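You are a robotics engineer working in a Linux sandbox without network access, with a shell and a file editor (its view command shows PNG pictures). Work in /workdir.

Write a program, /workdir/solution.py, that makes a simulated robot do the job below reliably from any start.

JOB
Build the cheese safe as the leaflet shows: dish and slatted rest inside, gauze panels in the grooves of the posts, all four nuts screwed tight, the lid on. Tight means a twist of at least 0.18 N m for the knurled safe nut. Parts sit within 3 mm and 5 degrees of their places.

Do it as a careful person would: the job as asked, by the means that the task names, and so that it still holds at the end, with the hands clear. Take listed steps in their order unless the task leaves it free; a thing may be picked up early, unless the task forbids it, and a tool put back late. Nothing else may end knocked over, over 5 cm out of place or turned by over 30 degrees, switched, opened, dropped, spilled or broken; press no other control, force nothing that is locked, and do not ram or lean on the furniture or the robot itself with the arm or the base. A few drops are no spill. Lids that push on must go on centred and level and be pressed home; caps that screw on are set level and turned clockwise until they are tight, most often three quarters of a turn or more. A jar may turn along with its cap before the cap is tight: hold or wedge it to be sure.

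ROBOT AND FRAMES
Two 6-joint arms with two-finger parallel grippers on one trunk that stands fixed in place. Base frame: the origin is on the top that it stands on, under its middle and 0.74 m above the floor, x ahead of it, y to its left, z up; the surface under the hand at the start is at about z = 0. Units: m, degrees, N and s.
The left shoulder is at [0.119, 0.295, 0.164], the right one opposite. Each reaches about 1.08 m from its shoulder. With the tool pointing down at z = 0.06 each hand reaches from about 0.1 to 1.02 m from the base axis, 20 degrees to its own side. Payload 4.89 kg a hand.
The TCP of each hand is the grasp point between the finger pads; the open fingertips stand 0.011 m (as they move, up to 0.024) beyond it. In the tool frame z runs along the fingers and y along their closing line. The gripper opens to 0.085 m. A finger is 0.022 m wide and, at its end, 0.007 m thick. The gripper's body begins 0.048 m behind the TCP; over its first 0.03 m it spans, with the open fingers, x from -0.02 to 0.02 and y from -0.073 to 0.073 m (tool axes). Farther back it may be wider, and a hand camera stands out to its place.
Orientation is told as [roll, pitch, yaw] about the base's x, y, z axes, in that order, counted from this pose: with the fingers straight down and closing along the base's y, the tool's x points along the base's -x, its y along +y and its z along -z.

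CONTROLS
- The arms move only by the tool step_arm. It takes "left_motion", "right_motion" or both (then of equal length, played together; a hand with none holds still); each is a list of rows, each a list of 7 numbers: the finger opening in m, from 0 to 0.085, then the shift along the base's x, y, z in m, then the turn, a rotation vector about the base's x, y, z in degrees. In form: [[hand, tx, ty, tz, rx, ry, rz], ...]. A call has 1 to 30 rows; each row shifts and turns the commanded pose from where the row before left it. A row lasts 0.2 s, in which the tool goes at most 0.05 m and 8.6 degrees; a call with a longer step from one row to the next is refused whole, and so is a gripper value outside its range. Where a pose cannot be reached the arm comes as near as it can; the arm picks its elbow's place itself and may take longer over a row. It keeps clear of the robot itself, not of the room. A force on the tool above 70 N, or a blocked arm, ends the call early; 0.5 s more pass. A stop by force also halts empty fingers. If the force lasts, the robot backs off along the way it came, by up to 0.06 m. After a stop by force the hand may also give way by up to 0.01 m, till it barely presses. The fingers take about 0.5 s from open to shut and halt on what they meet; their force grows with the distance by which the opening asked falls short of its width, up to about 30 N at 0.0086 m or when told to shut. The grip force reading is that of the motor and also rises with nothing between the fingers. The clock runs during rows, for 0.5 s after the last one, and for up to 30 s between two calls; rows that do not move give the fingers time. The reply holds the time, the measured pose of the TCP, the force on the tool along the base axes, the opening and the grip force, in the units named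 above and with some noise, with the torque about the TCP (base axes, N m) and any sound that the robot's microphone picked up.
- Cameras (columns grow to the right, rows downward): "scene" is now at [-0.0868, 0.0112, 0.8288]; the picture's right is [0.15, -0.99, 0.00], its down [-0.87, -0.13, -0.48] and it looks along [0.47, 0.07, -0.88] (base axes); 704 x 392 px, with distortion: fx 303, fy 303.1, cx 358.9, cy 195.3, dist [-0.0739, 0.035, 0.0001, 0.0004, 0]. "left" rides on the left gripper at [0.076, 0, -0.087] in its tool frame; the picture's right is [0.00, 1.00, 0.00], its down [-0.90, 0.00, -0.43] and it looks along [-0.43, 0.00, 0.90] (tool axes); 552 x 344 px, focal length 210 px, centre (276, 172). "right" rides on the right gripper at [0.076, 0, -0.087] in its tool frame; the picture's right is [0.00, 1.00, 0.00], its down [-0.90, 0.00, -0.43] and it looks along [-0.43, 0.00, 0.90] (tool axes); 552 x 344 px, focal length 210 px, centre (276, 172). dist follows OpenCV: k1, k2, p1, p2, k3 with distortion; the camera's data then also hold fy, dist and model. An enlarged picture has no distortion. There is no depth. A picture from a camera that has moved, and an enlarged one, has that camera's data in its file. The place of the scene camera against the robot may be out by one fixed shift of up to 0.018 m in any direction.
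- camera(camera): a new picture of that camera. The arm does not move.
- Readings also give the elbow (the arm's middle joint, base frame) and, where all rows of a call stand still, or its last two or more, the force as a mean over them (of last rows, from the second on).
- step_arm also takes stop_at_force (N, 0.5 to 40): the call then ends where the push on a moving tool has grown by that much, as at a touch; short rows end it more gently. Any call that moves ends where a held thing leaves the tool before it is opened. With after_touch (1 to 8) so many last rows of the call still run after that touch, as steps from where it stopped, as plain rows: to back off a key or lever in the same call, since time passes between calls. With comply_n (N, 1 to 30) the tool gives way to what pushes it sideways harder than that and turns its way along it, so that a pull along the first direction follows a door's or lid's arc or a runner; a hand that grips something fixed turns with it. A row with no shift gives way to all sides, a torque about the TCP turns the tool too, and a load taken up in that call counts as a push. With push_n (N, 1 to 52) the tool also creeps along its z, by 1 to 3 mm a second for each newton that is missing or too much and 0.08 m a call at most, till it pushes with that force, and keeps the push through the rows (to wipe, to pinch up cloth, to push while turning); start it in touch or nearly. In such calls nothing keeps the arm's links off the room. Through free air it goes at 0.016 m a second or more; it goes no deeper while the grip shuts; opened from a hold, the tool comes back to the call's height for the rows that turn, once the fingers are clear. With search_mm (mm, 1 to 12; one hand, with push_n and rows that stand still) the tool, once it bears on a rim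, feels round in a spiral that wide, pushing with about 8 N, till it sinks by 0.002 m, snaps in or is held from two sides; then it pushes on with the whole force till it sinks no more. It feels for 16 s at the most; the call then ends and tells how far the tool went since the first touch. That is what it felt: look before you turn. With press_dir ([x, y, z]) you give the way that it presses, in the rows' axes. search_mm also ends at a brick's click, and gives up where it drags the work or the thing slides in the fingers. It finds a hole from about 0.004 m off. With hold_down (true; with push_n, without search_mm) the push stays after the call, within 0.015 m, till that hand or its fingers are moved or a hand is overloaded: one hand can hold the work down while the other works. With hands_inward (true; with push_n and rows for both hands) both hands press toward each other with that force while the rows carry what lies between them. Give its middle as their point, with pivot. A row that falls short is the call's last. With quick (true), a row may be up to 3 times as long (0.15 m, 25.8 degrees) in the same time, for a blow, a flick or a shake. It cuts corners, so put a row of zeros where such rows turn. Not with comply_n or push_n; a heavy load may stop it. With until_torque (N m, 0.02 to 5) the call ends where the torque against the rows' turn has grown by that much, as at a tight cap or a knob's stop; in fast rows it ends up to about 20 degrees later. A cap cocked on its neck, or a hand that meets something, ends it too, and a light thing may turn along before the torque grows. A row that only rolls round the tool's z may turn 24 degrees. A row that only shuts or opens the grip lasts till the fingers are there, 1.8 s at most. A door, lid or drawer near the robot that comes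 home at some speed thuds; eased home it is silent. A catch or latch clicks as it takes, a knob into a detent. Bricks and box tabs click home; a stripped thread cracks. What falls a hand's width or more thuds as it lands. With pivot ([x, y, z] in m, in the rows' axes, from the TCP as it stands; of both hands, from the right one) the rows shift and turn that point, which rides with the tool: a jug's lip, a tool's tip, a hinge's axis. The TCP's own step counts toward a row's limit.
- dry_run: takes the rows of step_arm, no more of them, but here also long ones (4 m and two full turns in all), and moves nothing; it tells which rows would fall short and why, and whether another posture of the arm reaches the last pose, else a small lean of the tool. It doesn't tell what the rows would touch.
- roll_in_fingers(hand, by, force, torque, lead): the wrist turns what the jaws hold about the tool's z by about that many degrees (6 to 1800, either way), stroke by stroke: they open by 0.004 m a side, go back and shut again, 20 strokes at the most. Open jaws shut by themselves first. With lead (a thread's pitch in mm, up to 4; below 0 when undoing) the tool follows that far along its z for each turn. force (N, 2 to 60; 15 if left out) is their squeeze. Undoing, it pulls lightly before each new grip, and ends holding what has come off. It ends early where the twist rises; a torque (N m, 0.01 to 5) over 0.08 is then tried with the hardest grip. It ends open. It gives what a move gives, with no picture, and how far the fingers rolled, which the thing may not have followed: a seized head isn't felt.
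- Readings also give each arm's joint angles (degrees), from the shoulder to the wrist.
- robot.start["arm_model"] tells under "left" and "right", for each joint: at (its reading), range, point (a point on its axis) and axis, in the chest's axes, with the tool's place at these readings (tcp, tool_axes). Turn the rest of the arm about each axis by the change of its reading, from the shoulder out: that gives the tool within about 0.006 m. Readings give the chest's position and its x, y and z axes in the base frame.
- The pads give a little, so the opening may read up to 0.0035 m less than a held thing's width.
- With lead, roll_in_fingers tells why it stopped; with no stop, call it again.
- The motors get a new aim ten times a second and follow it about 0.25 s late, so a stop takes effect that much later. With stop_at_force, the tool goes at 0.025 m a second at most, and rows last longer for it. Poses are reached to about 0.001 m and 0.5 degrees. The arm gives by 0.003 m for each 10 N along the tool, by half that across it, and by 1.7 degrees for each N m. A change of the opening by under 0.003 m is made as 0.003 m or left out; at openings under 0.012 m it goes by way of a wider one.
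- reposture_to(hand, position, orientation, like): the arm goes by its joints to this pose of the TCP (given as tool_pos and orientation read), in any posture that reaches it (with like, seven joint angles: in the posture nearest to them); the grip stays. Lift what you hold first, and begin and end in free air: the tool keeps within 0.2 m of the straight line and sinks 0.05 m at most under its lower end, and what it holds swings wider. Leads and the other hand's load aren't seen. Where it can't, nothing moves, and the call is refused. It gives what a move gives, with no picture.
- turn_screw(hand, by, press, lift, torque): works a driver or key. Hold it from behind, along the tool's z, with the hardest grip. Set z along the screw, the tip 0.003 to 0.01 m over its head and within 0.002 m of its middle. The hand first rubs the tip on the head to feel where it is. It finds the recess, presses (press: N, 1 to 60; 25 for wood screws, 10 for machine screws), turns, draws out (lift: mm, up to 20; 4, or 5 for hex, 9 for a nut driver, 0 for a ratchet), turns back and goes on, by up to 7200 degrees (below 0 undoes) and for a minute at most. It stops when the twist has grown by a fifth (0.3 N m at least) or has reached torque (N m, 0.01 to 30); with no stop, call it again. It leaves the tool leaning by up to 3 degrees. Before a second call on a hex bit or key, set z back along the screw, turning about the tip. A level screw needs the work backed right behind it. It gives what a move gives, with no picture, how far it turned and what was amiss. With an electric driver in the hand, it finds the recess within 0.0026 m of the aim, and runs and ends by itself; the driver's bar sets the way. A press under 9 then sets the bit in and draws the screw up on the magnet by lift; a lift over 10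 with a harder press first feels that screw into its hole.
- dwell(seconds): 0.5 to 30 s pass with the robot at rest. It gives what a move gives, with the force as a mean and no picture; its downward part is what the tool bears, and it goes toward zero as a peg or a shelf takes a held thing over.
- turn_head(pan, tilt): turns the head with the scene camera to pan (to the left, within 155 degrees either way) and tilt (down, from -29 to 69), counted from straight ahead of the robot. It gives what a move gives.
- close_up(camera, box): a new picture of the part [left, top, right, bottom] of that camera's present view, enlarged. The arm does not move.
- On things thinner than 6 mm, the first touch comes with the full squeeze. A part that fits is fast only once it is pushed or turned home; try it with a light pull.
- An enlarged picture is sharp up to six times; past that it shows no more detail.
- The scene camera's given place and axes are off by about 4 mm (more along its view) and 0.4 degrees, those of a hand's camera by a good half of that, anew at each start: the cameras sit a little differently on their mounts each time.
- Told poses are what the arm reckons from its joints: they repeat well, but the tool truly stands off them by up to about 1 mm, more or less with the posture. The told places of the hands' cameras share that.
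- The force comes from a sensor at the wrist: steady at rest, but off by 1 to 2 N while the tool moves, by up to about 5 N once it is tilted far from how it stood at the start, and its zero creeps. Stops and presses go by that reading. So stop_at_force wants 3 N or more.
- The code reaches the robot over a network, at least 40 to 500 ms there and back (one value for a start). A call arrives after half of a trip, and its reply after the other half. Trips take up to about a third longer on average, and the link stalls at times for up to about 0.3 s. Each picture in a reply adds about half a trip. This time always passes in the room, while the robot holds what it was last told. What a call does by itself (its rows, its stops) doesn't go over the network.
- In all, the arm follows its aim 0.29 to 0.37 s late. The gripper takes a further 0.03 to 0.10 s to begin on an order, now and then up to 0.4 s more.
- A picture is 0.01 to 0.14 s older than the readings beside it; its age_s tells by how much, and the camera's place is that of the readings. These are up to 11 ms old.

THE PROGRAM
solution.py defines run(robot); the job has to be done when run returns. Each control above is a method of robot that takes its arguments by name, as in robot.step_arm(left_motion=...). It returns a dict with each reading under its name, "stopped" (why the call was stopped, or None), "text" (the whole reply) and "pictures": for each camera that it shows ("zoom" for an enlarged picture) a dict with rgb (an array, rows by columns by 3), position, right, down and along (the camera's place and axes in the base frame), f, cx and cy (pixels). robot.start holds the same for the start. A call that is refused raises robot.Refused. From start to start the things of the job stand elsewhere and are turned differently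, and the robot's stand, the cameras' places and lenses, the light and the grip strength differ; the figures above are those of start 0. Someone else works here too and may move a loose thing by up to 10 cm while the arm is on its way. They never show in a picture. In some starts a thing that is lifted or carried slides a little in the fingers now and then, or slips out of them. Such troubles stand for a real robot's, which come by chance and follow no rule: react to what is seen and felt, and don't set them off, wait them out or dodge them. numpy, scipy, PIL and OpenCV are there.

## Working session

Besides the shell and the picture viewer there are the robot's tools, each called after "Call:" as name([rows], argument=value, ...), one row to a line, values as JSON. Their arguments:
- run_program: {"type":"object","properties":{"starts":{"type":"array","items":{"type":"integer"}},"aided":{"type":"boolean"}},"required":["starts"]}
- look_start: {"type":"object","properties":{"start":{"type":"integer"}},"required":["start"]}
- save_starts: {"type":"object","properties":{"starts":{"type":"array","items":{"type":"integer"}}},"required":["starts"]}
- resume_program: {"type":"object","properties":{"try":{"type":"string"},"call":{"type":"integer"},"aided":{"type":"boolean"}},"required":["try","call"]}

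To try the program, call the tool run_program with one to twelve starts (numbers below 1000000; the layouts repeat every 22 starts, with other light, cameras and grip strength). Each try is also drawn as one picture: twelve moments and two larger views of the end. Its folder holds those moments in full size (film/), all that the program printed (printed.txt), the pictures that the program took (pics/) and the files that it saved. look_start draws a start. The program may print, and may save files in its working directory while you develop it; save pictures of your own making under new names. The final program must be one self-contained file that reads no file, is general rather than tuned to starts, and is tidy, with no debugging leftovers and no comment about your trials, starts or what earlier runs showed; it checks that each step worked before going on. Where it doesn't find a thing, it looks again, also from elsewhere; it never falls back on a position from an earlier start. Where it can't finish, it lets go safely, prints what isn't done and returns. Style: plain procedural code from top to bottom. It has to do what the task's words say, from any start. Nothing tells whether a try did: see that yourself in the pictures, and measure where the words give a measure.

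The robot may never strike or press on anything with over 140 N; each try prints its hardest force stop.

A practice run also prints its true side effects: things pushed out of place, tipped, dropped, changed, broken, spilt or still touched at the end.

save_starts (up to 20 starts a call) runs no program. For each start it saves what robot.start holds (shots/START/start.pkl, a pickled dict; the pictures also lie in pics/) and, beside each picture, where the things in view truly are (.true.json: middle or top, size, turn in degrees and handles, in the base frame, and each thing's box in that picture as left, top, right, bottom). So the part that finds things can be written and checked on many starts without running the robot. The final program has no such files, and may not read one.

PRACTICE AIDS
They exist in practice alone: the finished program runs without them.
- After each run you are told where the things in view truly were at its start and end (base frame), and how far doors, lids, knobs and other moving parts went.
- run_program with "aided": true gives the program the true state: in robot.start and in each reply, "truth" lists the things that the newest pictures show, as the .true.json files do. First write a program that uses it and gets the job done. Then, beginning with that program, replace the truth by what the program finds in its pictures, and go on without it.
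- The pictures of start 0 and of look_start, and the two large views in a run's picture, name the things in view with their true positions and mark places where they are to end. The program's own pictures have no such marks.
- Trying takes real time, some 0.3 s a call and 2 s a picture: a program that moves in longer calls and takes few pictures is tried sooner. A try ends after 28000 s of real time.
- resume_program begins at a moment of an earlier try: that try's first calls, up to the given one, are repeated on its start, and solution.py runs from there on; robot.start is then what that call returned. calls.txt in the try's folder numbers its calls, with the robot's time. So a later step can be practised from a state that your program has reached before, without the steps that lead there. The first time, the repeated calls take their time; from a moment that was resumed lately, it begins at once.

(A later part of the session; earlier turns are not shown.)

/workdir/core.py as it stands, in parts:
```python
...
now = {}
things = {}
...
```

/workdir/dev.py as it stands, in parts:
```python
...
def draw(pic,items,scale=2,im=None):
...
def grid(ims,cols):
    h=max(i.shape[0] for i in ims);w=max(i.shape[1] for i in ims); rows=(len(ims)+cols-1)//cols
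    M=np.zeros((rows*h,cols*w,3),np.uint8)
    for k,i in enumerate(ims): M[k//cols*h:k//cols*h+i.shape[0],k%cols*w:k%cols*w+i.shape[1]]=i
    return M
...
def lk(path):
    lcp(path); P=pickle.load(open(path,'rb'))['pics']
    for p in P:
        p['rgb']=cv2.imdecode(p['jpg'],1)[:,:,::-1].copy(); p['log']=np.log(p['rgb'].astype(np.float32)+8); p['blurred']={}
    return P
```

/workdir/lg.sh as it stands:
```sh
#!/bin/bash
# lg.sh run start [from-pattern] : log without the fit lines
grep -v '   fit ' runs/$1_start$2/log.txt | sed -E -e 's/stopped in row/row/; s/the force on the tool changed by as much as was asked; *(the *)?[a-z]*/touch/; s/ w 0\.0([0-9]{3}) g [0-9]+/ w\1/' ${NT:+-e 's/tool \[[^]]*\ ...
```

```bash
cd /workdir && NT=1 W=170 ./lg.sh 030 241 'short 2 done' | head -70; for s in 222 233 234 235 236 239 240; do echo == $s; grep -E 'SLIP|TROUBLE|SLID|HARD' runs/030_start$s/log.txt | cut -c1-200; tail -1 runs/030_start$s/log.txt; done
```

```text
 595.1 CHECKPOINT short 2 done call 335 wall 3306 cpu 56
 595.1 plan short 3 cost 0.87 [-4.5 0.0 117.8 | 0.0 -15.0 0.0]
 606.1 at grasp short 3 True [-1.0 -0.1 -0.2 | 0.0 -0.2 -0.1] F [0.7, 0.6, 0.0] T [-0.09, 0.09, 0.05] w220
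 607.2 closed F [0.5, 0.8, -0.5] T [-0.08, 0.06, 0.04] w060
 609.4 SLIP short 3 F [0.9, 0.2, -0.6] T [-0.01, 0.13, 0.04] w000 row 9 (left hand): the held thing left the tool;  None
 609.4 TROUBLE the short 3 slipped out of the fingers
 609.4 CHECKPOINT trouble short 3 call 343 wall 3364 cpu 56
 624.4 spots []
 624.4 option [254.8 409.0 117.9 | 180.0 0.2 90.4] 0.56 gap -0.2
 624.4 inspected short 3 2 [254.8 408.8 8.9 | -0.0 0.0 90.4] 0.59 hunt 0.46
 624.4 kept k_010_short3.pkl
 633.6 option [254.3 463.3 61.5 | -45.0 -89.9 135.0] 0.44 gap -2.1
 633.6 inspected short 3 2 [254.3 463.3 61.5 | -45.0 -89.9 135.0] 0.44 hunt 0.49
 633.6 kept k_011_short3.pkl
 633.6 plan short 3 cost 1.95 [9.0 -0.0 117.9 | 0.0 -28.0 180.0]
 648.1 at grasp short 3 True [0.1 -0.1 -0.0 | -0.1 0.1 -0.1] F [0.1, -0.3, 0.5] T [-0.05, -0.04, 0.08] w220
 649.3 closed F [0.5, -0.4, 0.8] T [-0.05, -0.04, 0.12] w060
 658.9 side view [-1.1 -0.3 0.5 | 0.0 0.1 -0.2] 0.62
 658.9 held short 3 [0.1 0.7 0.8 | -0.7 0.0 -0.2] 0.43 wide [1.0 0.8 -0.2 | -0.6 2.0 -0.4] 0.48 SLID
 658.9 kept k_012_short3.pkl
 661.6 side view [-1.2 -0.1 0.7 | 0.0 0.0 -0.2] 0.60
 661.6 held short 3 [0.0 -0.0 0.4 | 0.0 0.1 -0.3] 0.49 wide [-0.2 0.0 0.6 | 0.0 0.3 -0.3] 0.48 
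 661.6 kept k_013_short3.pkl
 661.6 lined up [0.6 1.1 124.7 | 0.4 -0.1 0.0] safe [410.1 -3.6 -0.3 | 0.1 0.1 90.5]
 661.6 CHECKPOINT short 3 lined up call 378 wall 3595 cpu 68
 676.1 STOP row 29 (left hand): touch [400.8 -99.1 245.3 | -0.1 -30.3 -0.4] F [0.2, 0.8, 2.4] T [-0.11, 0.16, -0.01] w060 
 676.1 swung False [1.3 -0.4 107.0 | -0.2 0.5 0.3] F [0.2, 0.8, 2.4] T [-0.11, 0.16, -0.01] w060
 676.1 in grooves False [1.3 -0.4 107.0 | -0.2 0.5 0.3] F [0.2, 0.8, 2.4] T [-0.11, 0.16, -0.01] w060
 676.1 kept k_014_stuck.pkl
 680.0 side view [-0.6 -0.0 0.0 | -0.0 -0.0 -0.2] 0.61
 680.0 held short 3 [-0.0 0.5 -0.1 | 0.0 0.0 -0.1] 0.51 wide [-0.2 0.5 0.1 | 0.0 0.2 -0.1] 0.49 
 680.0 kept k_015_short3.pkl
 682.8 side view [-0.7 0.1 -0.2 | 0.0 -0.0 -0.1] 0.60
 682.8 held short 3 [0.6 0.1 0.2 | 0.1 -0.0 -0.1] 0.49 wide [-0.5 0.2 1.0 | 0.1 0.7 -0.1] 0.47 
 682.8 kept k_016_short3.pkl
 682.8 lined up [-0.9 1.1 124.6 | 0.0 0.5 0.3] safe [410.1 -3.5 -0.2 | 0.2 0.2 90.5]
 682.8 CHECKPOINT short 3 lined up call 393 wall 3772 cpu 70
 697.3 STOP row 29 (left hand): touch [401.3 -98.9 245.8 | -0.3 -29.9 -0.9] F [0.3, 0.8, 2.5] T [-0.06, 0.12, 0.03] w060 
 697.3 swung False [2.2 -0.3 106.8 | 0.0 0.1 -0.2] F [0.3, 0.8, 2.5] T [-0.06, 0.12, 0.03] w060
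 697.3 in grooves False [2.2 -0.3 106.8 | 0.0 0.1 -0.2] F [0.3, 0.8, 2.5] T [-0.06, 0.12, 0.03] w060
 697.3 kept k_017_stuck.pkl
 701.2 side view [-0.3 -0.3 -0.1 | 0.0 -0.1 -0.1] 0.61
 701.2 held short 3 [-0.3 -0.4 -0.3 | 0.0 0.1 0.1] 0.50 wide [-0.8 -0.4 -0.0 | 0.0 0.4 0.0] 0.48 
 701.2 kept k_018_short3.pkl
 704.1 side view [-0.6 -0.1 0.0 | 0.0 -0.1 -0.1] 0.61
 704.1 held short 3 [-0.1 -0.0 0.4 | -0.1 -0.0 -0.1] 0.54 wide [-0.2 -0.0 0.7 | -0.1 0.1 -0.1] 0.52 
 704.1 kept k_019_short3.pkl
 704.1 lined up [1.3 0.1 125.1 | -0.1 -0.4 -0.1] safe [410.2 -3.9 -0.2 | 0.1 0.3 90.5]
 704.1 CHECKPOINT short 3 lined up call 408 wall 3943 cpu 72
 718.6 STOP row 29 (left hand): touch [401.8 -100.1 245.1 | -0.5 -30.4 -0.4] F [0.3, 1.0, 2.3] T [-0.12, 0.13, -0.01] w060 
 718.6 swung False [0.4 1.4 106.2 | 0.1 0.5 0.2] F [0.3, 1.0, 2.3] T [-0.12, 0.13, -0.01] w060
 718.6 in grooves False [0.4 1.4 106.2 | 0.1 0.5 0.2] F [0.3, 1.0, 2.3] T [-0.12, 0.13, -0.01] w060
 718.6 kept k_020_stuck.pkl
 722.5 side view [-1.0 -0.1 0.5 | 0.0 -0.0 -0.1] 0.61
 722.5 held short 3 [-0.3 0.3 -0.2 | 0.0 -0.1 0.1] 0.49 wide [-0.3 0.3 -0.5 | 0.0 -0.3 0.1] 0.46 
 722.5 kept k_021_short3.pkl
 725.3 side view [-0.6 -0.4 0.3 | -0.0 -0.0 -0.1] 0.60
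 725.3 held short 3 [0.2 -0.4 0.3 | 0.0 0.1 -0.0] 0.52 wide [-0.0 -0.3 0.5 | 0.0 0.2 -0.1] 0.49 
 725.3 kept k_022_short3.pkl
 725.3 lined up [0.5 0.2 124.9 | 0.0 0.0 0.1] safe [409.9 -3.9 -0.2 | 0.2 0.2 90.5]
 725.3 CHECKPOINT short 3 lined up call 423 wall 4094 cpu 74
 739.7 STOP row 29 (left hand): touch [401.9 -99.2 245.0 | -0.5 -30.4 -0.4] F [-0.4, 0.9, 2.1] T [-0.12, 0.06, 0.01] w060 
 739.7 swung False [-0.1 0.4 106.4 | 0.1 0.6 0.2] F [-0.4, 0.9, 2.1] T [-0.12, 0.06, 0.01] w060
 739.7 in grooves False [-0.1 0.4 106.4 | 0.1 0.6 0.2] F [-0.4, 0.9, 2.1] T [-0.12, 0.06, 0.01] w060
 739.7 kept k_023_stuck.pkl
 743.6 side view [-1.0 -0.2 0.4 | -0.0 -0.0 -0.1] 0.61
 743.6 held short 3 [-0.1 0.2 -0.2 | 0.0 -0.1 0.0] 0.51 wide [-0.0 0.2 -0.5 | 0.1 -0.4 0.1] 0.49 
 743.6 kept k_024_short3.pkl
 746.3 side view [-0.8 -0.3 0.7 | -0.0 -0.0 -0.1] 0.61
 746.3 held short 3 [0.2 -0.0 0.2 | -0.0 0.0 -0.0] 0.52 wide [0.1 0.0 0.3 | -0.0 0.1 -0.0] 0.50 
== 222
 328.4 held post 5 [1.8 -0.1 0.2 | 0.3 0.8 0.2] 0.44 wide [-0.9 -0.5 -0.7 | -0.2 3.0 0.4] 0.58 SLID
 824.3 held nut 1 [0.1 -1.3 0.0 | 0.2 0.1 -0.0] 0.67 wide [-1.2 -1.3 0.6 | 0.1 2.7 -0.0] 0.76 SLID
1463.0 CHECKPOINT lid done call 636 wall 8034 cpu 116
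== 233
 163.0 held dish [-0.2 0.3 -1.0 | 0.1 0.0 0.0] 0.39 wide [-2.9 0.3 -0.4 | -0.2 8.2 0.0] 0.56 SLID
 314.2 held post 5 [1.7 0.5 0.0 | -0.0 0.6 0.2] 0.45 wide [-0.7 -0.0 -1.2 | -0.8 2.8 0.4] 0.51 SLID
1401.5 CHECKPOINT lid done call 627 wall 8199 cpu 121
== 234
 159.7 TROUBLE the dish is not where it was
 352.3 held post 5 [1.2 0.2 -0.8 | 0.6 1.6 -0.1] 0.45 wide [-0.3 0.1 -0.6 | 0.3 3.3 -0.1] 0.57 SLID
 520.4 held long 0 [-0.3 -0.3 -1.8 | 0.4 0.1 -0.4] 0.46 wide [-0.8 -0.2 -2.6 | 0.3 0.2 -0.5] 0.52 SLID
1055.1 SLIP nut 1 tool [331.7 226.7 171.9 | 0.2 -65.1 49.5] F [0.2, -3.4, 1.1] T [0.01, 0.13, 0.18] w 0.0000 g 19 stopped in row 4 (right hand): the force on the tool changed None
1055.1 TROUBLE the nut 1 slipped out of the fingers
1523.5 CHECKPOINT lid done call 671 wall 8000 cpu 145
== 235
1452.6 CHECKPOINT lid done call 628 wall 8160 cpu 115
== 236
 289.9 held post 5 [-0.8 -0.1 1.2 | -0.1 1.2 0.0] 0.57 wide [-1.2 -0.1 1.3 | -0.1 1.5 0.1] 0.60 SLID
 419.0 held post 7 [0.4 -0.1 0.9 | 0.2 0.1 0.1] 0.41 wide [-2.5 -0.2 11.4 | 0.2 0.2 0.1] 0.64 SLID
 716.6 held frame [0.9 -0.3 2.8 | 2.7 0.5 0.1] 0.55 wide [1.6 -0.1 5.7 | 1.7 -0.1 0.4] 0.61 SLID
1347.3 CHECKPOINT lid done call 652 wall 7510 cpu 119
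== 239
 453.4 held post 7 [-1.5 -0.1 0.3 | -0.2 1.4 0.2] 0.56 wide [-2.5 0.0 0.4 | -0.1 2.1 0.2] 0.64 SLID
 825.8 SLIP nut 0 tool [432.9 -400.6 149.1 | -0.2 15.0 -24.6] F [0.0, -0.5, -0.1] T [0.08, -0.01, 0.0] w 0.0000 g 31 stopped in row 8 (right hand): the held thing left the tool; None
 825.8 TROUBLE the nut 0 slipped out of the fingers
1054.1 held nut 2 [0.6 -0.2 -0.2 | 0.0 0.0 -0.0] 0.73 wide [1.1 -0.2 -0.8 | 0.0 -0.2 -0.0] 0.76 SLID
1532.4 CHECKPOINT lid done call 659 wall 8365 cpu 131
== 240
 411.3 held post 6 [0.4 -0.7 0.8 | -0.0 1.2 -0.0] 0.57 wide [-0.3 -0.5 0.9 | 0.1 1.9 -0.0] 0.61 SLID
 663.5 held long 1 [1.3 -0.6 -0.0 | 0.8 0.3 -0.4] 0.57 wide [0.7 -0.5 -0.8 | 0.3 0.0 -0.4] 0.62 SLID
 838.5 TROUBLE the short 2 did not go in
 911.1 held short 2 [-0.5 0.2 0.1 | 0.1 -0.0 -0.0] 0.57 wide [-0.6 0.1 0.1 | 0.1 0.0 -0.0] 0.61 SLID
1775.1 CHECKPOINT lid done call 783 wall 9911 cpu 146
```

```bash
cd /workdir && NT=1 W=170 ./lg.sh 030 241 ' 746.3 lined' | grep -v kept | head -40;  echo; NT=1 W=170 ./lg.sh 030 240 'long 1 done' | grep -E 'swung|lined up \[|TROUB|plan|placed|STOP' | head -60; grep -c swung runs/030_start*/log.txt; grep -c 'swung False' runs/030_start*/log.txt
```

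```text
 746.3 lined up [1.1 -0.3 124.7 | -0.1 -0.3 0.1] safe [410.0 -3.7 -0.5 | 0.2 0.2 90.5]
 746.3 CHECKPOINT short 3 lined up call 438 wall 4229 cpu 76
 760.7 STOP row 29 (left hand): touch [401.7 -99.7 245.1 | -0.6 -30.1 -0.5] F [-0.3, 0.8, 2.1] T [-0.11, 0.05, 0.0] w060 
 760.7 swung False [0.8 1.1 106.7 | 0.2 0.4 -0.0] F [-0.3, 0.8, 2.1] T [-0.11, 0.05, 0.0] w060
 760.7 in grooves False [0.8 1.1 106.7 | 0.2 0.4 -0.0] F [-0.3, 0.8, 2.1] T [-0.11, 0.05, 0.0] w060
 764.6 side view [-1.0 -0.2 0.6 | -0.0 0.0 -0.1] 0.61
 764.6 held short 3 [-0.2 0.1 -0.0 | -0.0 -0.0 -0.0] 0.51 wide [-0.4 0.1 0.1 | 0.0 -0.0 -0.0] 0.48 
 767.3 side view [-0.8 -0.6 0.5 | 0.0 0.0 -0.1] 0.60
 767.3 held short 3 [0.6 -0.2 0.1 | 0.0 0.1 0.0] 0.53 wide [0.7 -0.2 0.2 | 0.0 0.2 0.0] 0.52 
 767.3 lined up [0.9 0.3 124.7 | -0.3 -0.1 -0.0] safe [409.7 -3.7 -0.3 | 0.2 0.2 90.5]
 767.3 CHECKPOINT short 3 lined up call 453 wall 4369 cpu 77
 781.9 STOP row 29 (left hand): touch [401.9 -99.9 244.9 | -0.3 -30.4 -0.6] F [-0.2, 1.2, 1.8] T [-0.14, 0.06, -0.03] w060 
 781.9 swung False [0.1 0.9 106.1 | 0.0 0.6 0.0] F [-0.2, 1.2, 1.8] T [-0.14, 0.06, -0.03] w060
 781.9 in grooves False [0.1 0.9 106.1 | 0.0 0.6 0.0] F [-0.2, 1.2, 1.8] T [-0.14, 0.06, -0.03] w060
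 784.4 TROUBLE the short 3 did not go in
 784.4 CHECKPOINT trouble short 3 call 458 wall 4470 cpu 78
 795.2 STOP row 7 (left hand): touch F [0.9, -0.2, -0.1] T [-0.03, -0.01, 0.18] w060 
 813.9 spots []
 813.9 option [363.2 393.7 19.3 | -86.0 7.7 82.6] 0.76 gap 1.1
 813.9 inspected short 3 2 [363.2 393.7 19.3 | -86.0 7.7 82.6] 0.76 hunt 0.65
 824.5 option [316.6 455.0 15.4 | -83.5 -5.4 172.1] 0.53 gap -0.6
 824.5 inspected short 3 2 [316.6 455.0 15.4 | -83.5 -5.4 172.1] 0.53 hunt 0.60
 846.6 spots []
 846.6 option [363.2 393.4 18.9 | -86.2 7.3 82.3] 0.69 gap 1.0
 846.6 inspected short 3 2 [363.2 393.4 18.9 | -86.2 7.3 82.3] 0.69 hunt 0.64
 856.3 option [362.9 393.9 17.0 | -85.5 6.8 82.5] 0.65 gap -0.3
 856.3 inspected short 3 2 [362.9 393.9 17.0 | -85.5 6.8 82.5] 0.65 hunt 0.60
 869.9 TROUBLE no hand can take the short 3
 869.9 CHECKPOINT trouble short 3 call 514 wall 4744 cpu 99
 869.9 Traceback (most recent call last):
<run_path>.Trouble: no hand can take the short 3
 869.9 CHECKPOINT failed call 514 wall 4744 cpu 99

 698.6 plan short 2 cost 0.27 [0.0 0.0 116.4 | 0.0 0.0 0.0]
 733.6 lined up [1.2 -0.2 125.8 | 0.2 -0.6 -0.2] safe [408.7 51.5 -0.3 | 0.2 -0.0 90.5]
 741.3 STOP row 18 (left hand): touch [399.9 146.7 250.1 | 0.6 -4.3 0.6] F [1.7, 0.8, 3.0] T [-0.11, 0.21, 0.0] w060 
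 741.3 swung False [0.8 -0.1 116.9 | -0.0 -4.7 -0.3] F [1.7, 0.8, 3.0] T [-0.11, 0.21, 0.0] w060
 751.5 lined up [-0.3 -0.1 125.7 | 0.1 0.1 -0.1] safe [408.5 51.6 -0.1 | 0.2 0.0 90.5]
 758.3 STOP row 14 (left hand): touch [400.7 146.8 250.5 | 0.8 -5.0 1.0] F [1.3, 1.0, 3.6] T [-0.01, 0.2, -0.02] w060 
 758.3 swung False [2.1 0.6 117.5 | 0.2 -4.9 -0.1] F [1.3, 1.0, 3.6] T [-0.01, 0.2, -0.02] w060
 768.3 lined up [-0.8 0.2 125.3 | 0.1 0.4 -0.0] safe [408.9 51.4 0.1 | 0.2 -0.0 90.5]
 775.7 STOP row 17 (left hand): touch [400.3 147.3 250.7 | 0.6 -5.5 1.0] F [0.6, 0.9, 0.7] T [-0.12, 0.13, 0.0] w060 
 775.7 swung False [2.1 0.7 117.7 | 0.0 -5.2 -0.0] F [0.6, 0.9, 0.7] T [-0.12, 0.13, 0.0] w060
 785.9 lined up [-1.0 -0.4 125.7 | -0.4 0.3 0.0] safe [408.7 51.5 -0.4 | 0.2 -0.0 90.5]
 799.2 STOP row 12 (left hand): touch [400.6 145.8 243.5 | 1.0 -3.8 0.9] F [-0.3, 0.7, 3.2] T [0.02, -0.13, 0.03] w060 
 799.2 swung False [-1.2 0.2 110.3 | 0.5 -3.3 -0.1] F [-0.3, 0.7, 3.2] T [0.02, -0.13, 0.03] w060
 809.3 lined up [0.0 1.0 125.2 | 0.3 -0.1 -0.0] safe [408.4 51.6 -0.2 | 0.1 -0.1 90.6]
 816.8 STOP row 18 (left hand): touch [399.5 147.0 250.7 | 0.5 -5.4 1.0] F [1.2, 0.9, 3.2] T [-0.15, 0.15, 0.01] w060 
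 816.8 swung False [2.1 0.4 117.7 | -0.1 -5.3 -0.0] F [1.2, 0.9, 3.2] T [-0.15, 0.15, 0.01] w060
 827.2 lined up [-0.7 0.1 125.1 | -0.1 0.2 0.0] safe [408.4 51.4 -0.2 | 0.1 -0.1 90.6]
 834.7 STOP row 18 (left hand): touch [400.1 146.8 250.5 | 0.7 -5.6 1.0] F [1.2, 0.4, 2.7] T [-0.08, 0.14, 0.02] w060 
 834.7 swung False [2.8 0.6 117.4 | 0.1 -5.3 -0.1] F [1.2, 0.4, 2.7] T [-0.08, 0.14, 0.02] w060
 838.5 TROUBLE the short 2 did not go in
 850.0 STOP row 12 (left hand): touch [304.2 316.1 123.7 | -0.2 -0.5 90.6] F [0.6, 0.7, -0.6] T [-0.1, 0.03, 0.01] w060 
 883.8 plan short 2 cost 0.26 [0.0 0.0 116.4 | 0.0 0.0 180.0]
 916.0 lined up [0.1 0.4 125.7 | 0.5 -0.0 -0.3] safe [408.8 51.6 -0.4 | 0.1 -0.1 90.6]
 933.0 swung True [-1.0 -0.1 102.6 | -0.3 0.2 0.0] F [0.5, 0.4, -1.0] T [-0.02, 0.09, 0.03] w060
 942.5 STOP row 5 (left hand): touch F [0.3, 0.9, 0.0] T [-0.11, -0.02, 0.02] w060 
 951.4 STOP row 4 (left hand): touch F [0.5, 0.5, 0.4] T [-0.11, 0.01, 0.0] w060 
 955.3 placed short 2 [0.0 1.4 0.8 | 0.6 0.0 0.1] 0.66
 955.3 plan short 3 cost 0.84 [-4.5 0.0 117.8 | 0.0 -15.0 0.0]
 987.4 lined up [-0.3 -0.1 125.7 | -0.1 -0.3 -0.2] safe [408.5 51.1 -0.1 | 0.2 0.0 90.9]
1004.4 swung True [1.0 0.6 103.0 | -0.1 -0.2 0.1] F [1.0, 1.0, -0.5] T [-0.13, 0.14, -0.05] w060
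1014.7 STOP row 8 (left hand): touch F [0.5, 0.6, 0.2] T [-0.07, 0.01, -0.02] w060 
1018.6 placed short 3 [-0.0 -1.9 1.0 | -0.6 -0.0 -0.1] 0.77
1024.7 plan frame cost 1.24 [0.0 62.5 23.5 | 0.0 0.0 0.0]
1054.0 lined up [0.3 -0.2 42.1 | -0.0 -0.0 0.1] safe [409.1 52.3 0.6 | 0.2 -0.0 90.8]
1066.8 STOP row 9 (right hand): touch [346.5 51.4 155.0 | 0.1 0.0 90.9] F [0.6, 0.4, -1.9] T [-0.03, 0.23, 0.01] w348 
1068.5 STOP row 4 (right hand): touch [346.5 51.4 155.0 | 0.1 0.0 90.9] F [0.7, 0.3, -1.4] T [-0.02, 0.24, 0.0] w348 
1072.3 placed frame [0.5 0.2 -0.0 | -0.4 0.0 0.0] 0.75
1084.3 plan nut 1 cost 1.27 [4.1 3.5 30.7 | 0.0 15.0 40.0]
1084.3 plan nut 1 cost 1.28 [4.5 1.6 28.2 | 0.0 -15.0 -160.0]
1084.3 plan nut 1 cost 1.42 [4.1 3.5 30.7 | 0.0 -15.0 -140.0]
1084.3 plan nut 1 cost 1.46 [5.1 1.8 30.7 | 0.0 -15.0 -160.0]
1130.6 lined up [-0.3 -0.2 25.3 | 0.1 0.0 -0.2] safe [409.1 52.7 0.4 | 0.0 -0.0 90.7]
1140.2 STOP row 4 (right hand): touch [342.3 141.6 181.8 | 0.3 -14.6 51.0] F [-0.5, -1.0, 0.4] T [-0.01, 0.09, 0.01] w268 
1144.1 placed nut 1 [-0.2 -0.1 0.7 | -0.3 0.3 -0.0] 0.69
1248.0 placed nut 1 [-0.3 0.3 0.1 | 0.1 0.3 -0.0] 0.78
1262.2 plan nut 0 cost 0.96 [-3.6 3.1 28.2 | 0.0 15.0 140.0]
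1294.7 lined up [0.0 -0.8 24.7 | -0.3 0.2 -0.0] safe [407.8 53.4 0.7 | -0.1 -0.0 91.0]
1304.6 STOP row 6 (right hand): touch [475.6 -39.3 178.1 | -0.2 15.2 30.9] F [0.7, 0.2, 0.6] T [-0.01, 0.16, 0.02] w248 
1308.5 placed nut 0 [0.1 0.1 0.6 | 0.0 0.1 -0.0] 0.68
1412.9 placed nut 0 [0.2 0.1 -0.1 | 0.3 -0.1 -0.0] 0.80
1424.2 plan nut 2 cost 1.04 [0.8 4.7 28.2 | 0.0 15.0 80.0]
1452.1 lined up [-0.0 0.0 24.8 | -0.0 -0.1 -0.1] safe [407.2 54.0 1.1 | 0.0 -0.0 91.0]
1461.8 STOP row 4 (right hand): touch [351.1 -41.1 178.2 | 0.2 14.8 31.0] F [0.8, 0.9, -3.1] T [-0.09, 0.09, 0.0] w268 
1465.7 placed nut 2 [-0.1 0.1 0.6 | 0.1 -0.1 -0.0] 0.69
1567.8 placed nut 2 [0.2 -0.0 -0.2 | 0.2 -0.2 -0.0] 0.73
1578.1 plan nut 3 cost 1.04 [3.6 3.1 28.2 | 0.0 15.0 40.0]
1608.0 lined up [0.3 -0.5 25.0 | -0.0 0.0 -0.0] safe [407.5 53.5 0.9 | -0.2 0.0 91.0]
1617.6 STOP row 4 (right hand): touch [471.1 152.8 176.8 | -0.2 14.8 51.0] F [1.1, 0.8, -2.4] T [0.01, 0.11, -0.02] w248 
1621.4 placed nut 3 [0.2 -0.2 1.0 | 0.0 -0.0 0.0] 0.69
1725.8 placed nut 3 [0.4 -0.4 -0.1 | 0.1 -0.2 -0.0] 0.67
runs/030_start222/log.txt:5
runs/030_start224/log.txt:0
runs/030_start232/log.txt:0
runs/030_start233/log.txt:4
runs/030_start234/log.txt:4
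runs/030_start235/log.txt:5
runs/030_start236/log.txt:5
runs/030_start238/log.txt:0
runs/030_start239/log.txt:4
runs/030_start240/log.txt:12
runs/030_start241/log.txt:10
runs/030_start222/log.txt:1
runs/030_start224/log.txt:0
runs/030_start232/log.txt:0
runs/030_start233/log.txt:0
runs/030_start234/log.txt:0
runs/030_start235/log.txt:1
runs/030_start236/log.txt:1
runs/030_start238/log.txt:0
runs/030_start239/log.txt:0
runs/030_start240/log.txt:8
runs/030_start241/log.txt:7
```

```bash
cd /workdir && cat > t16.py <<'EOF'
from dev import *
import core as c
ims=[]
for f in ['runs/030_start241/k_014_stuck.pkl']+sorted(glob.glob('runs/030_start240/k_*stuck.pkl'))[:1]:
    P=lk(f)
    n=c.now['held']['left']['name']
    for p in P:
        ims.append(draw(p,[(c.things[n]['kind'],c.things[n]['pose']),('safe',c.things['safe']['pose'])],scale=2))
cv2.imwrite('v/a.png',grid(ims,2))
EOF
python3 t16.py
```

```text
(no output)
```

View /workdir/v/a.png

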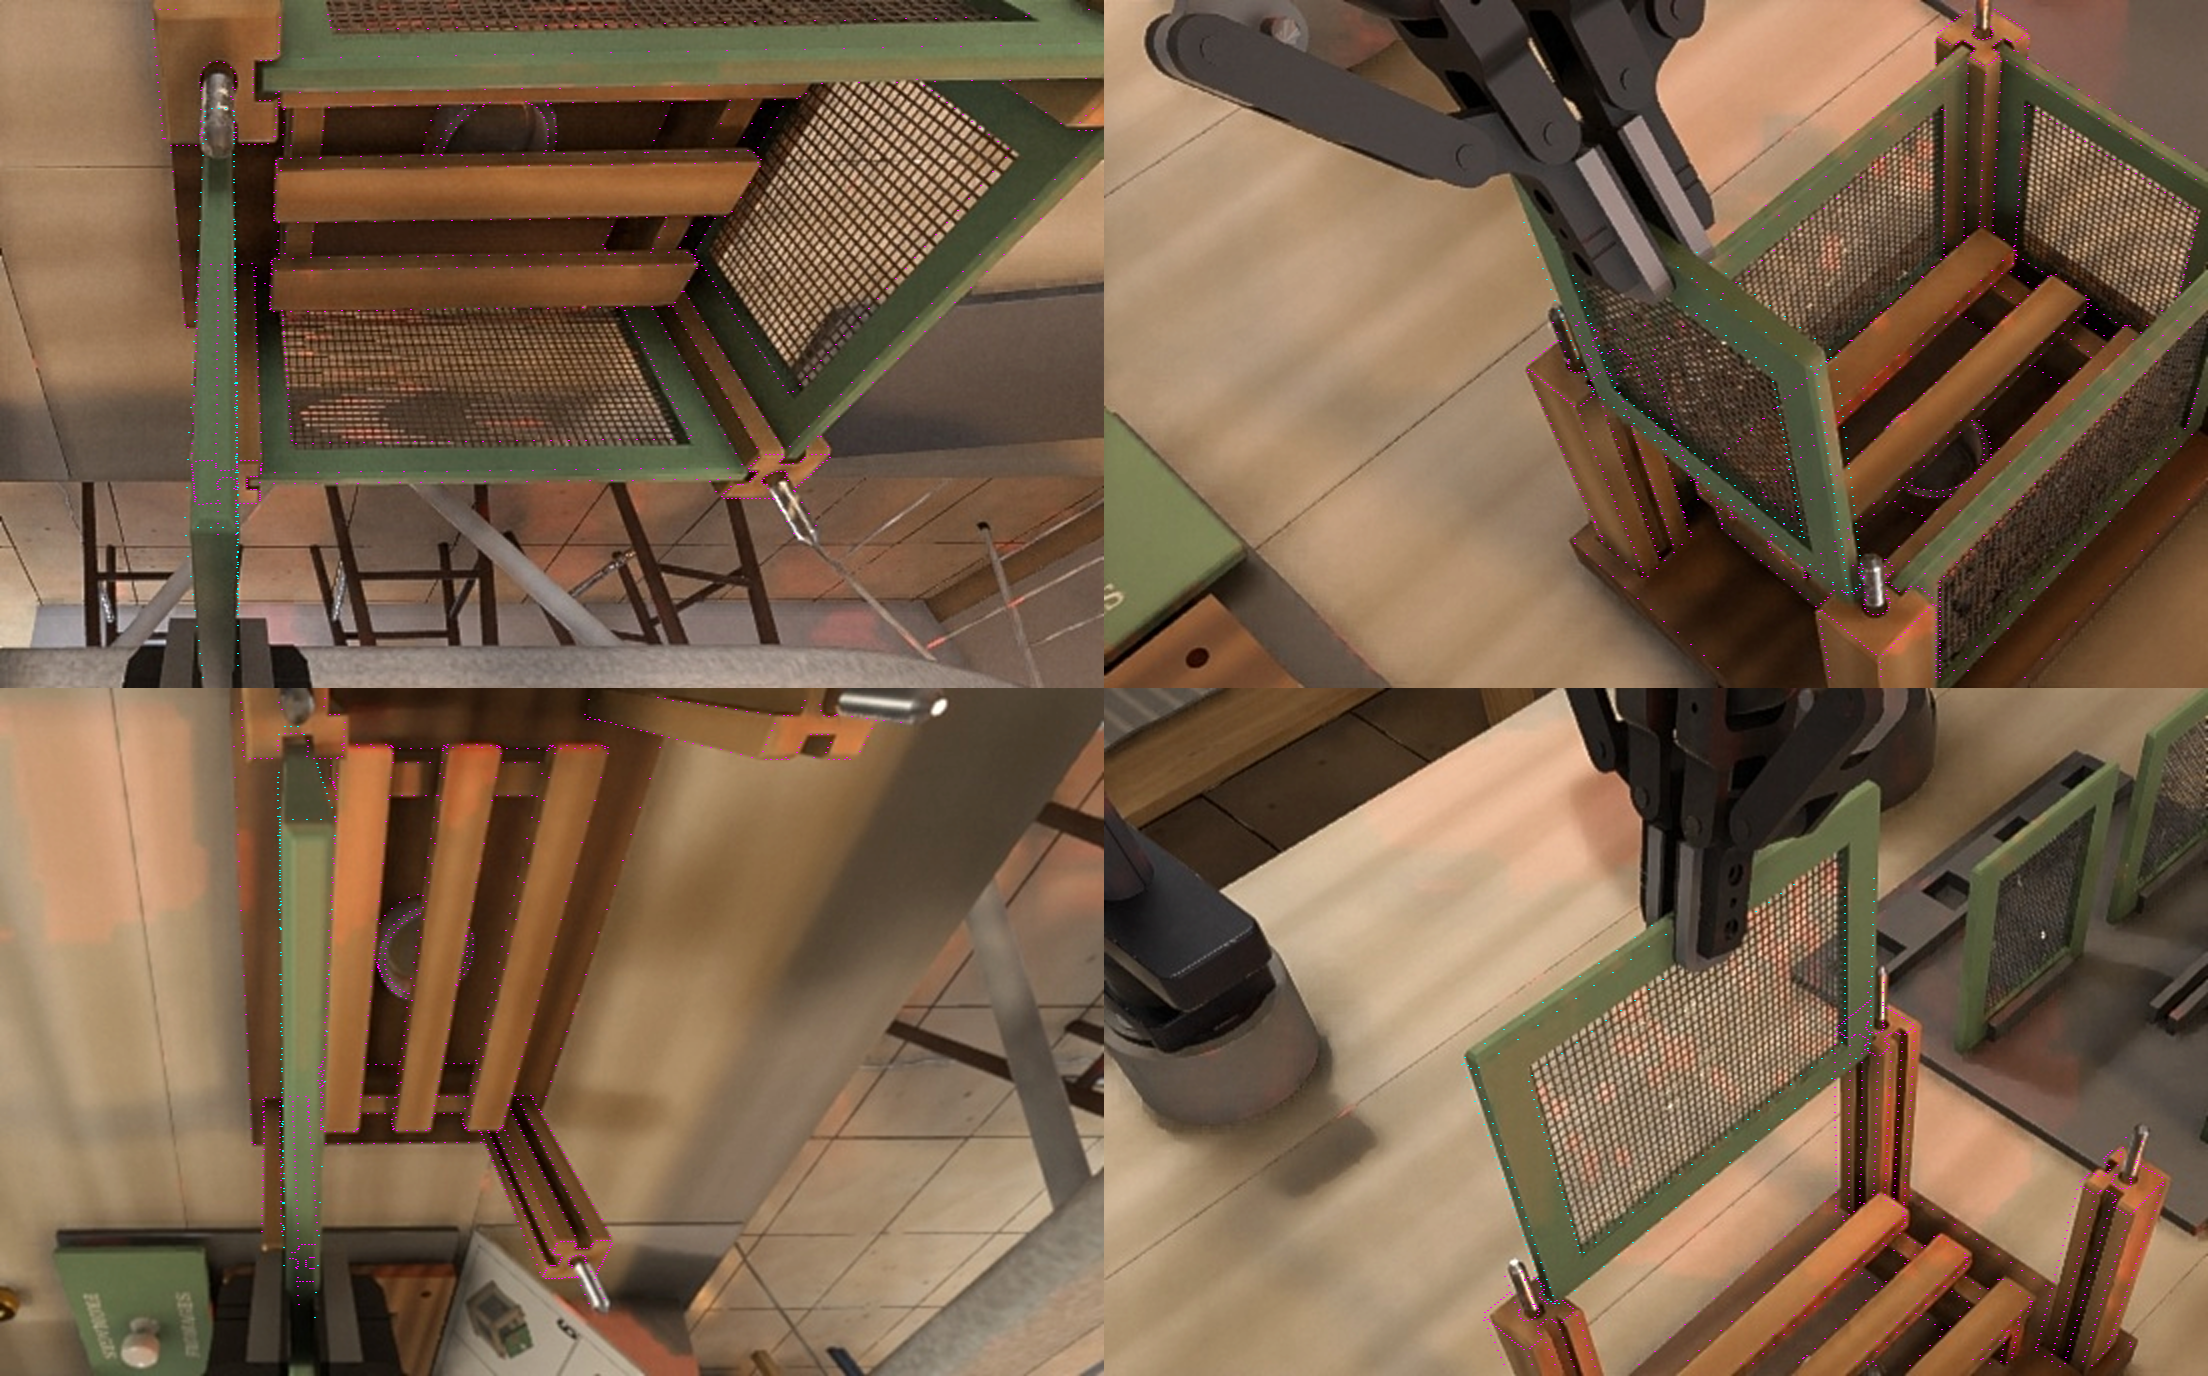

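```bash
cd /workdir && NT=1 W=170 ./lg.sh 030 240 'plan short 2' | grep -E 'held|side|swung|stuck' | head -24; cat > t16.py <<'EOF'
from dev import *
import core as c
ims=[]
for f in sorted(glob.glob('runs/030_start240/k_*stuck.pkl'))[2:4]:
    P=lk(f)
    n=c.now['held']['left']['name']
    for p in P:
        ims.append(draw(p,[(c.things[n]['kind'],c.things[n]['pose']),('safe',c.things['safe']['pose'])],scale=2))
cv2.imwrite('v/a.png',grid(ims,2))
EOF
python3 t16.py
```

```text
 728.7 side view [1.8 -1.6 1.2 | -0.2 -0.1 -0.1] 0.64
 728.7 held short 2 [-0.5 -0.5 -1.9 | 0.7 -0.2 0.0] 0.51 wide [-0.6 -0.6 -2.4 | 0.7 -0.1 0.1] 0.52 
 733.6 side view [1.2 -1.8 1.1 | -0.2 -0.1 -0.1] 0.63
 733.6 held short 2 [-0.1 0.3 -0.3 | 0.0 -0.0 0.2] 0.48 wide [-0.1 0.3 -0.4 | -0.0 0.0 0.2] 0.45 
 741.3 swung False [0.8 -0.1 116.9 | -0.0 -4.7 -0.3] F [1.7, 0.8, 3.0] T [-0.11, 0.21, 0.0] w060
 741.3 kept k_013_stuck.pkl
 746.8 side view [1.3 -1.7 1.1 | -0.2 -0.1 -0.0] 0.64
 746.8 held short 2 [0.0 -0.2 -0.1 | 0.0 0.3 -0.0] 0.51 wide [-0.3 -0.3 -0.2 | -0.0 0.6 -0.0] 0.50 
 751.5 side view [1.1 -2.0 0.9 | -0.2 -0.1 -0.1] 0.63
 751.5 held short 2 [-0.0 0.4 -0.2 | -0.1 0.2 0.2] 0.49 wide [-0.2 0.4 -0.3 | -0.1 0.4 0.1] 0.47 
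 758.3 swung False [2.1 0.6 117.5 | 0.2 -4.9 -0.1] F [1.3, 1.0, 3.6] T [-0.01, 0.2, -0.02] w060
 758.3 kept k_016_stuck.pkl
 763.6 side view [1.4 -1.7 1.0 | -0.2 -0.1 -0.1] 0.64
 763.6 held short 2 [-0.1 -0.1 0.1 | 0.0 0.1 -0.0] 0.50 wide [-0.2 -0.1 0.2 | 0.0 0.1 -0.0] 0.50 
 768.3 side view [1.3 -1.7 0.9 | -0.2 -0.1 -0.1] 0.64
 768.3 held short 2 [-0.0 -0.1 -0.3 | 0.0 0.2 -0.0] 0.50 wide [-0.2 -0.1 -0.4 | -0.0 0.3 -0.0] 0.48 
 775.7 swung False [2.1 0.7 117.7 | 0.0 -5.2 -0.0] F [0.6, 0.9, 0.7] T [-0.12, 0.13, 0.0] w060
 775.7 kept k_019_stuck.pkl
 781.2 side view [1.3 -2.0 1.1 | -0.3 -0.1 -0.0] 0.64
 781.2 held short 2 [-0.0 0.0 0.2 | -0.0 0.1 0.0] 0.49 wide [-0.1 0.0 0.2 | -0.0 0.2 0.0] 0.48 
 785.9 side view [1.3 -1.7 1.2 | -0.2 -0.1 -0.0] 0.63
 785.9 held short 2 [-0.2 0.1 0.2 | -0.0 0.1 0.0] 0.48 wide [-0.3 0.1 0.3 | -0.1 0.2 0.0] 0.47 
 799.2 swung False [-1.2 0.2 110.3 | 0.5 -3.3 -0.1] F [-0.3, 0.7, 3.2] T [0.02, -0.13, 0.03] w060
 799.2 kept k_022_stuck.pkl
```

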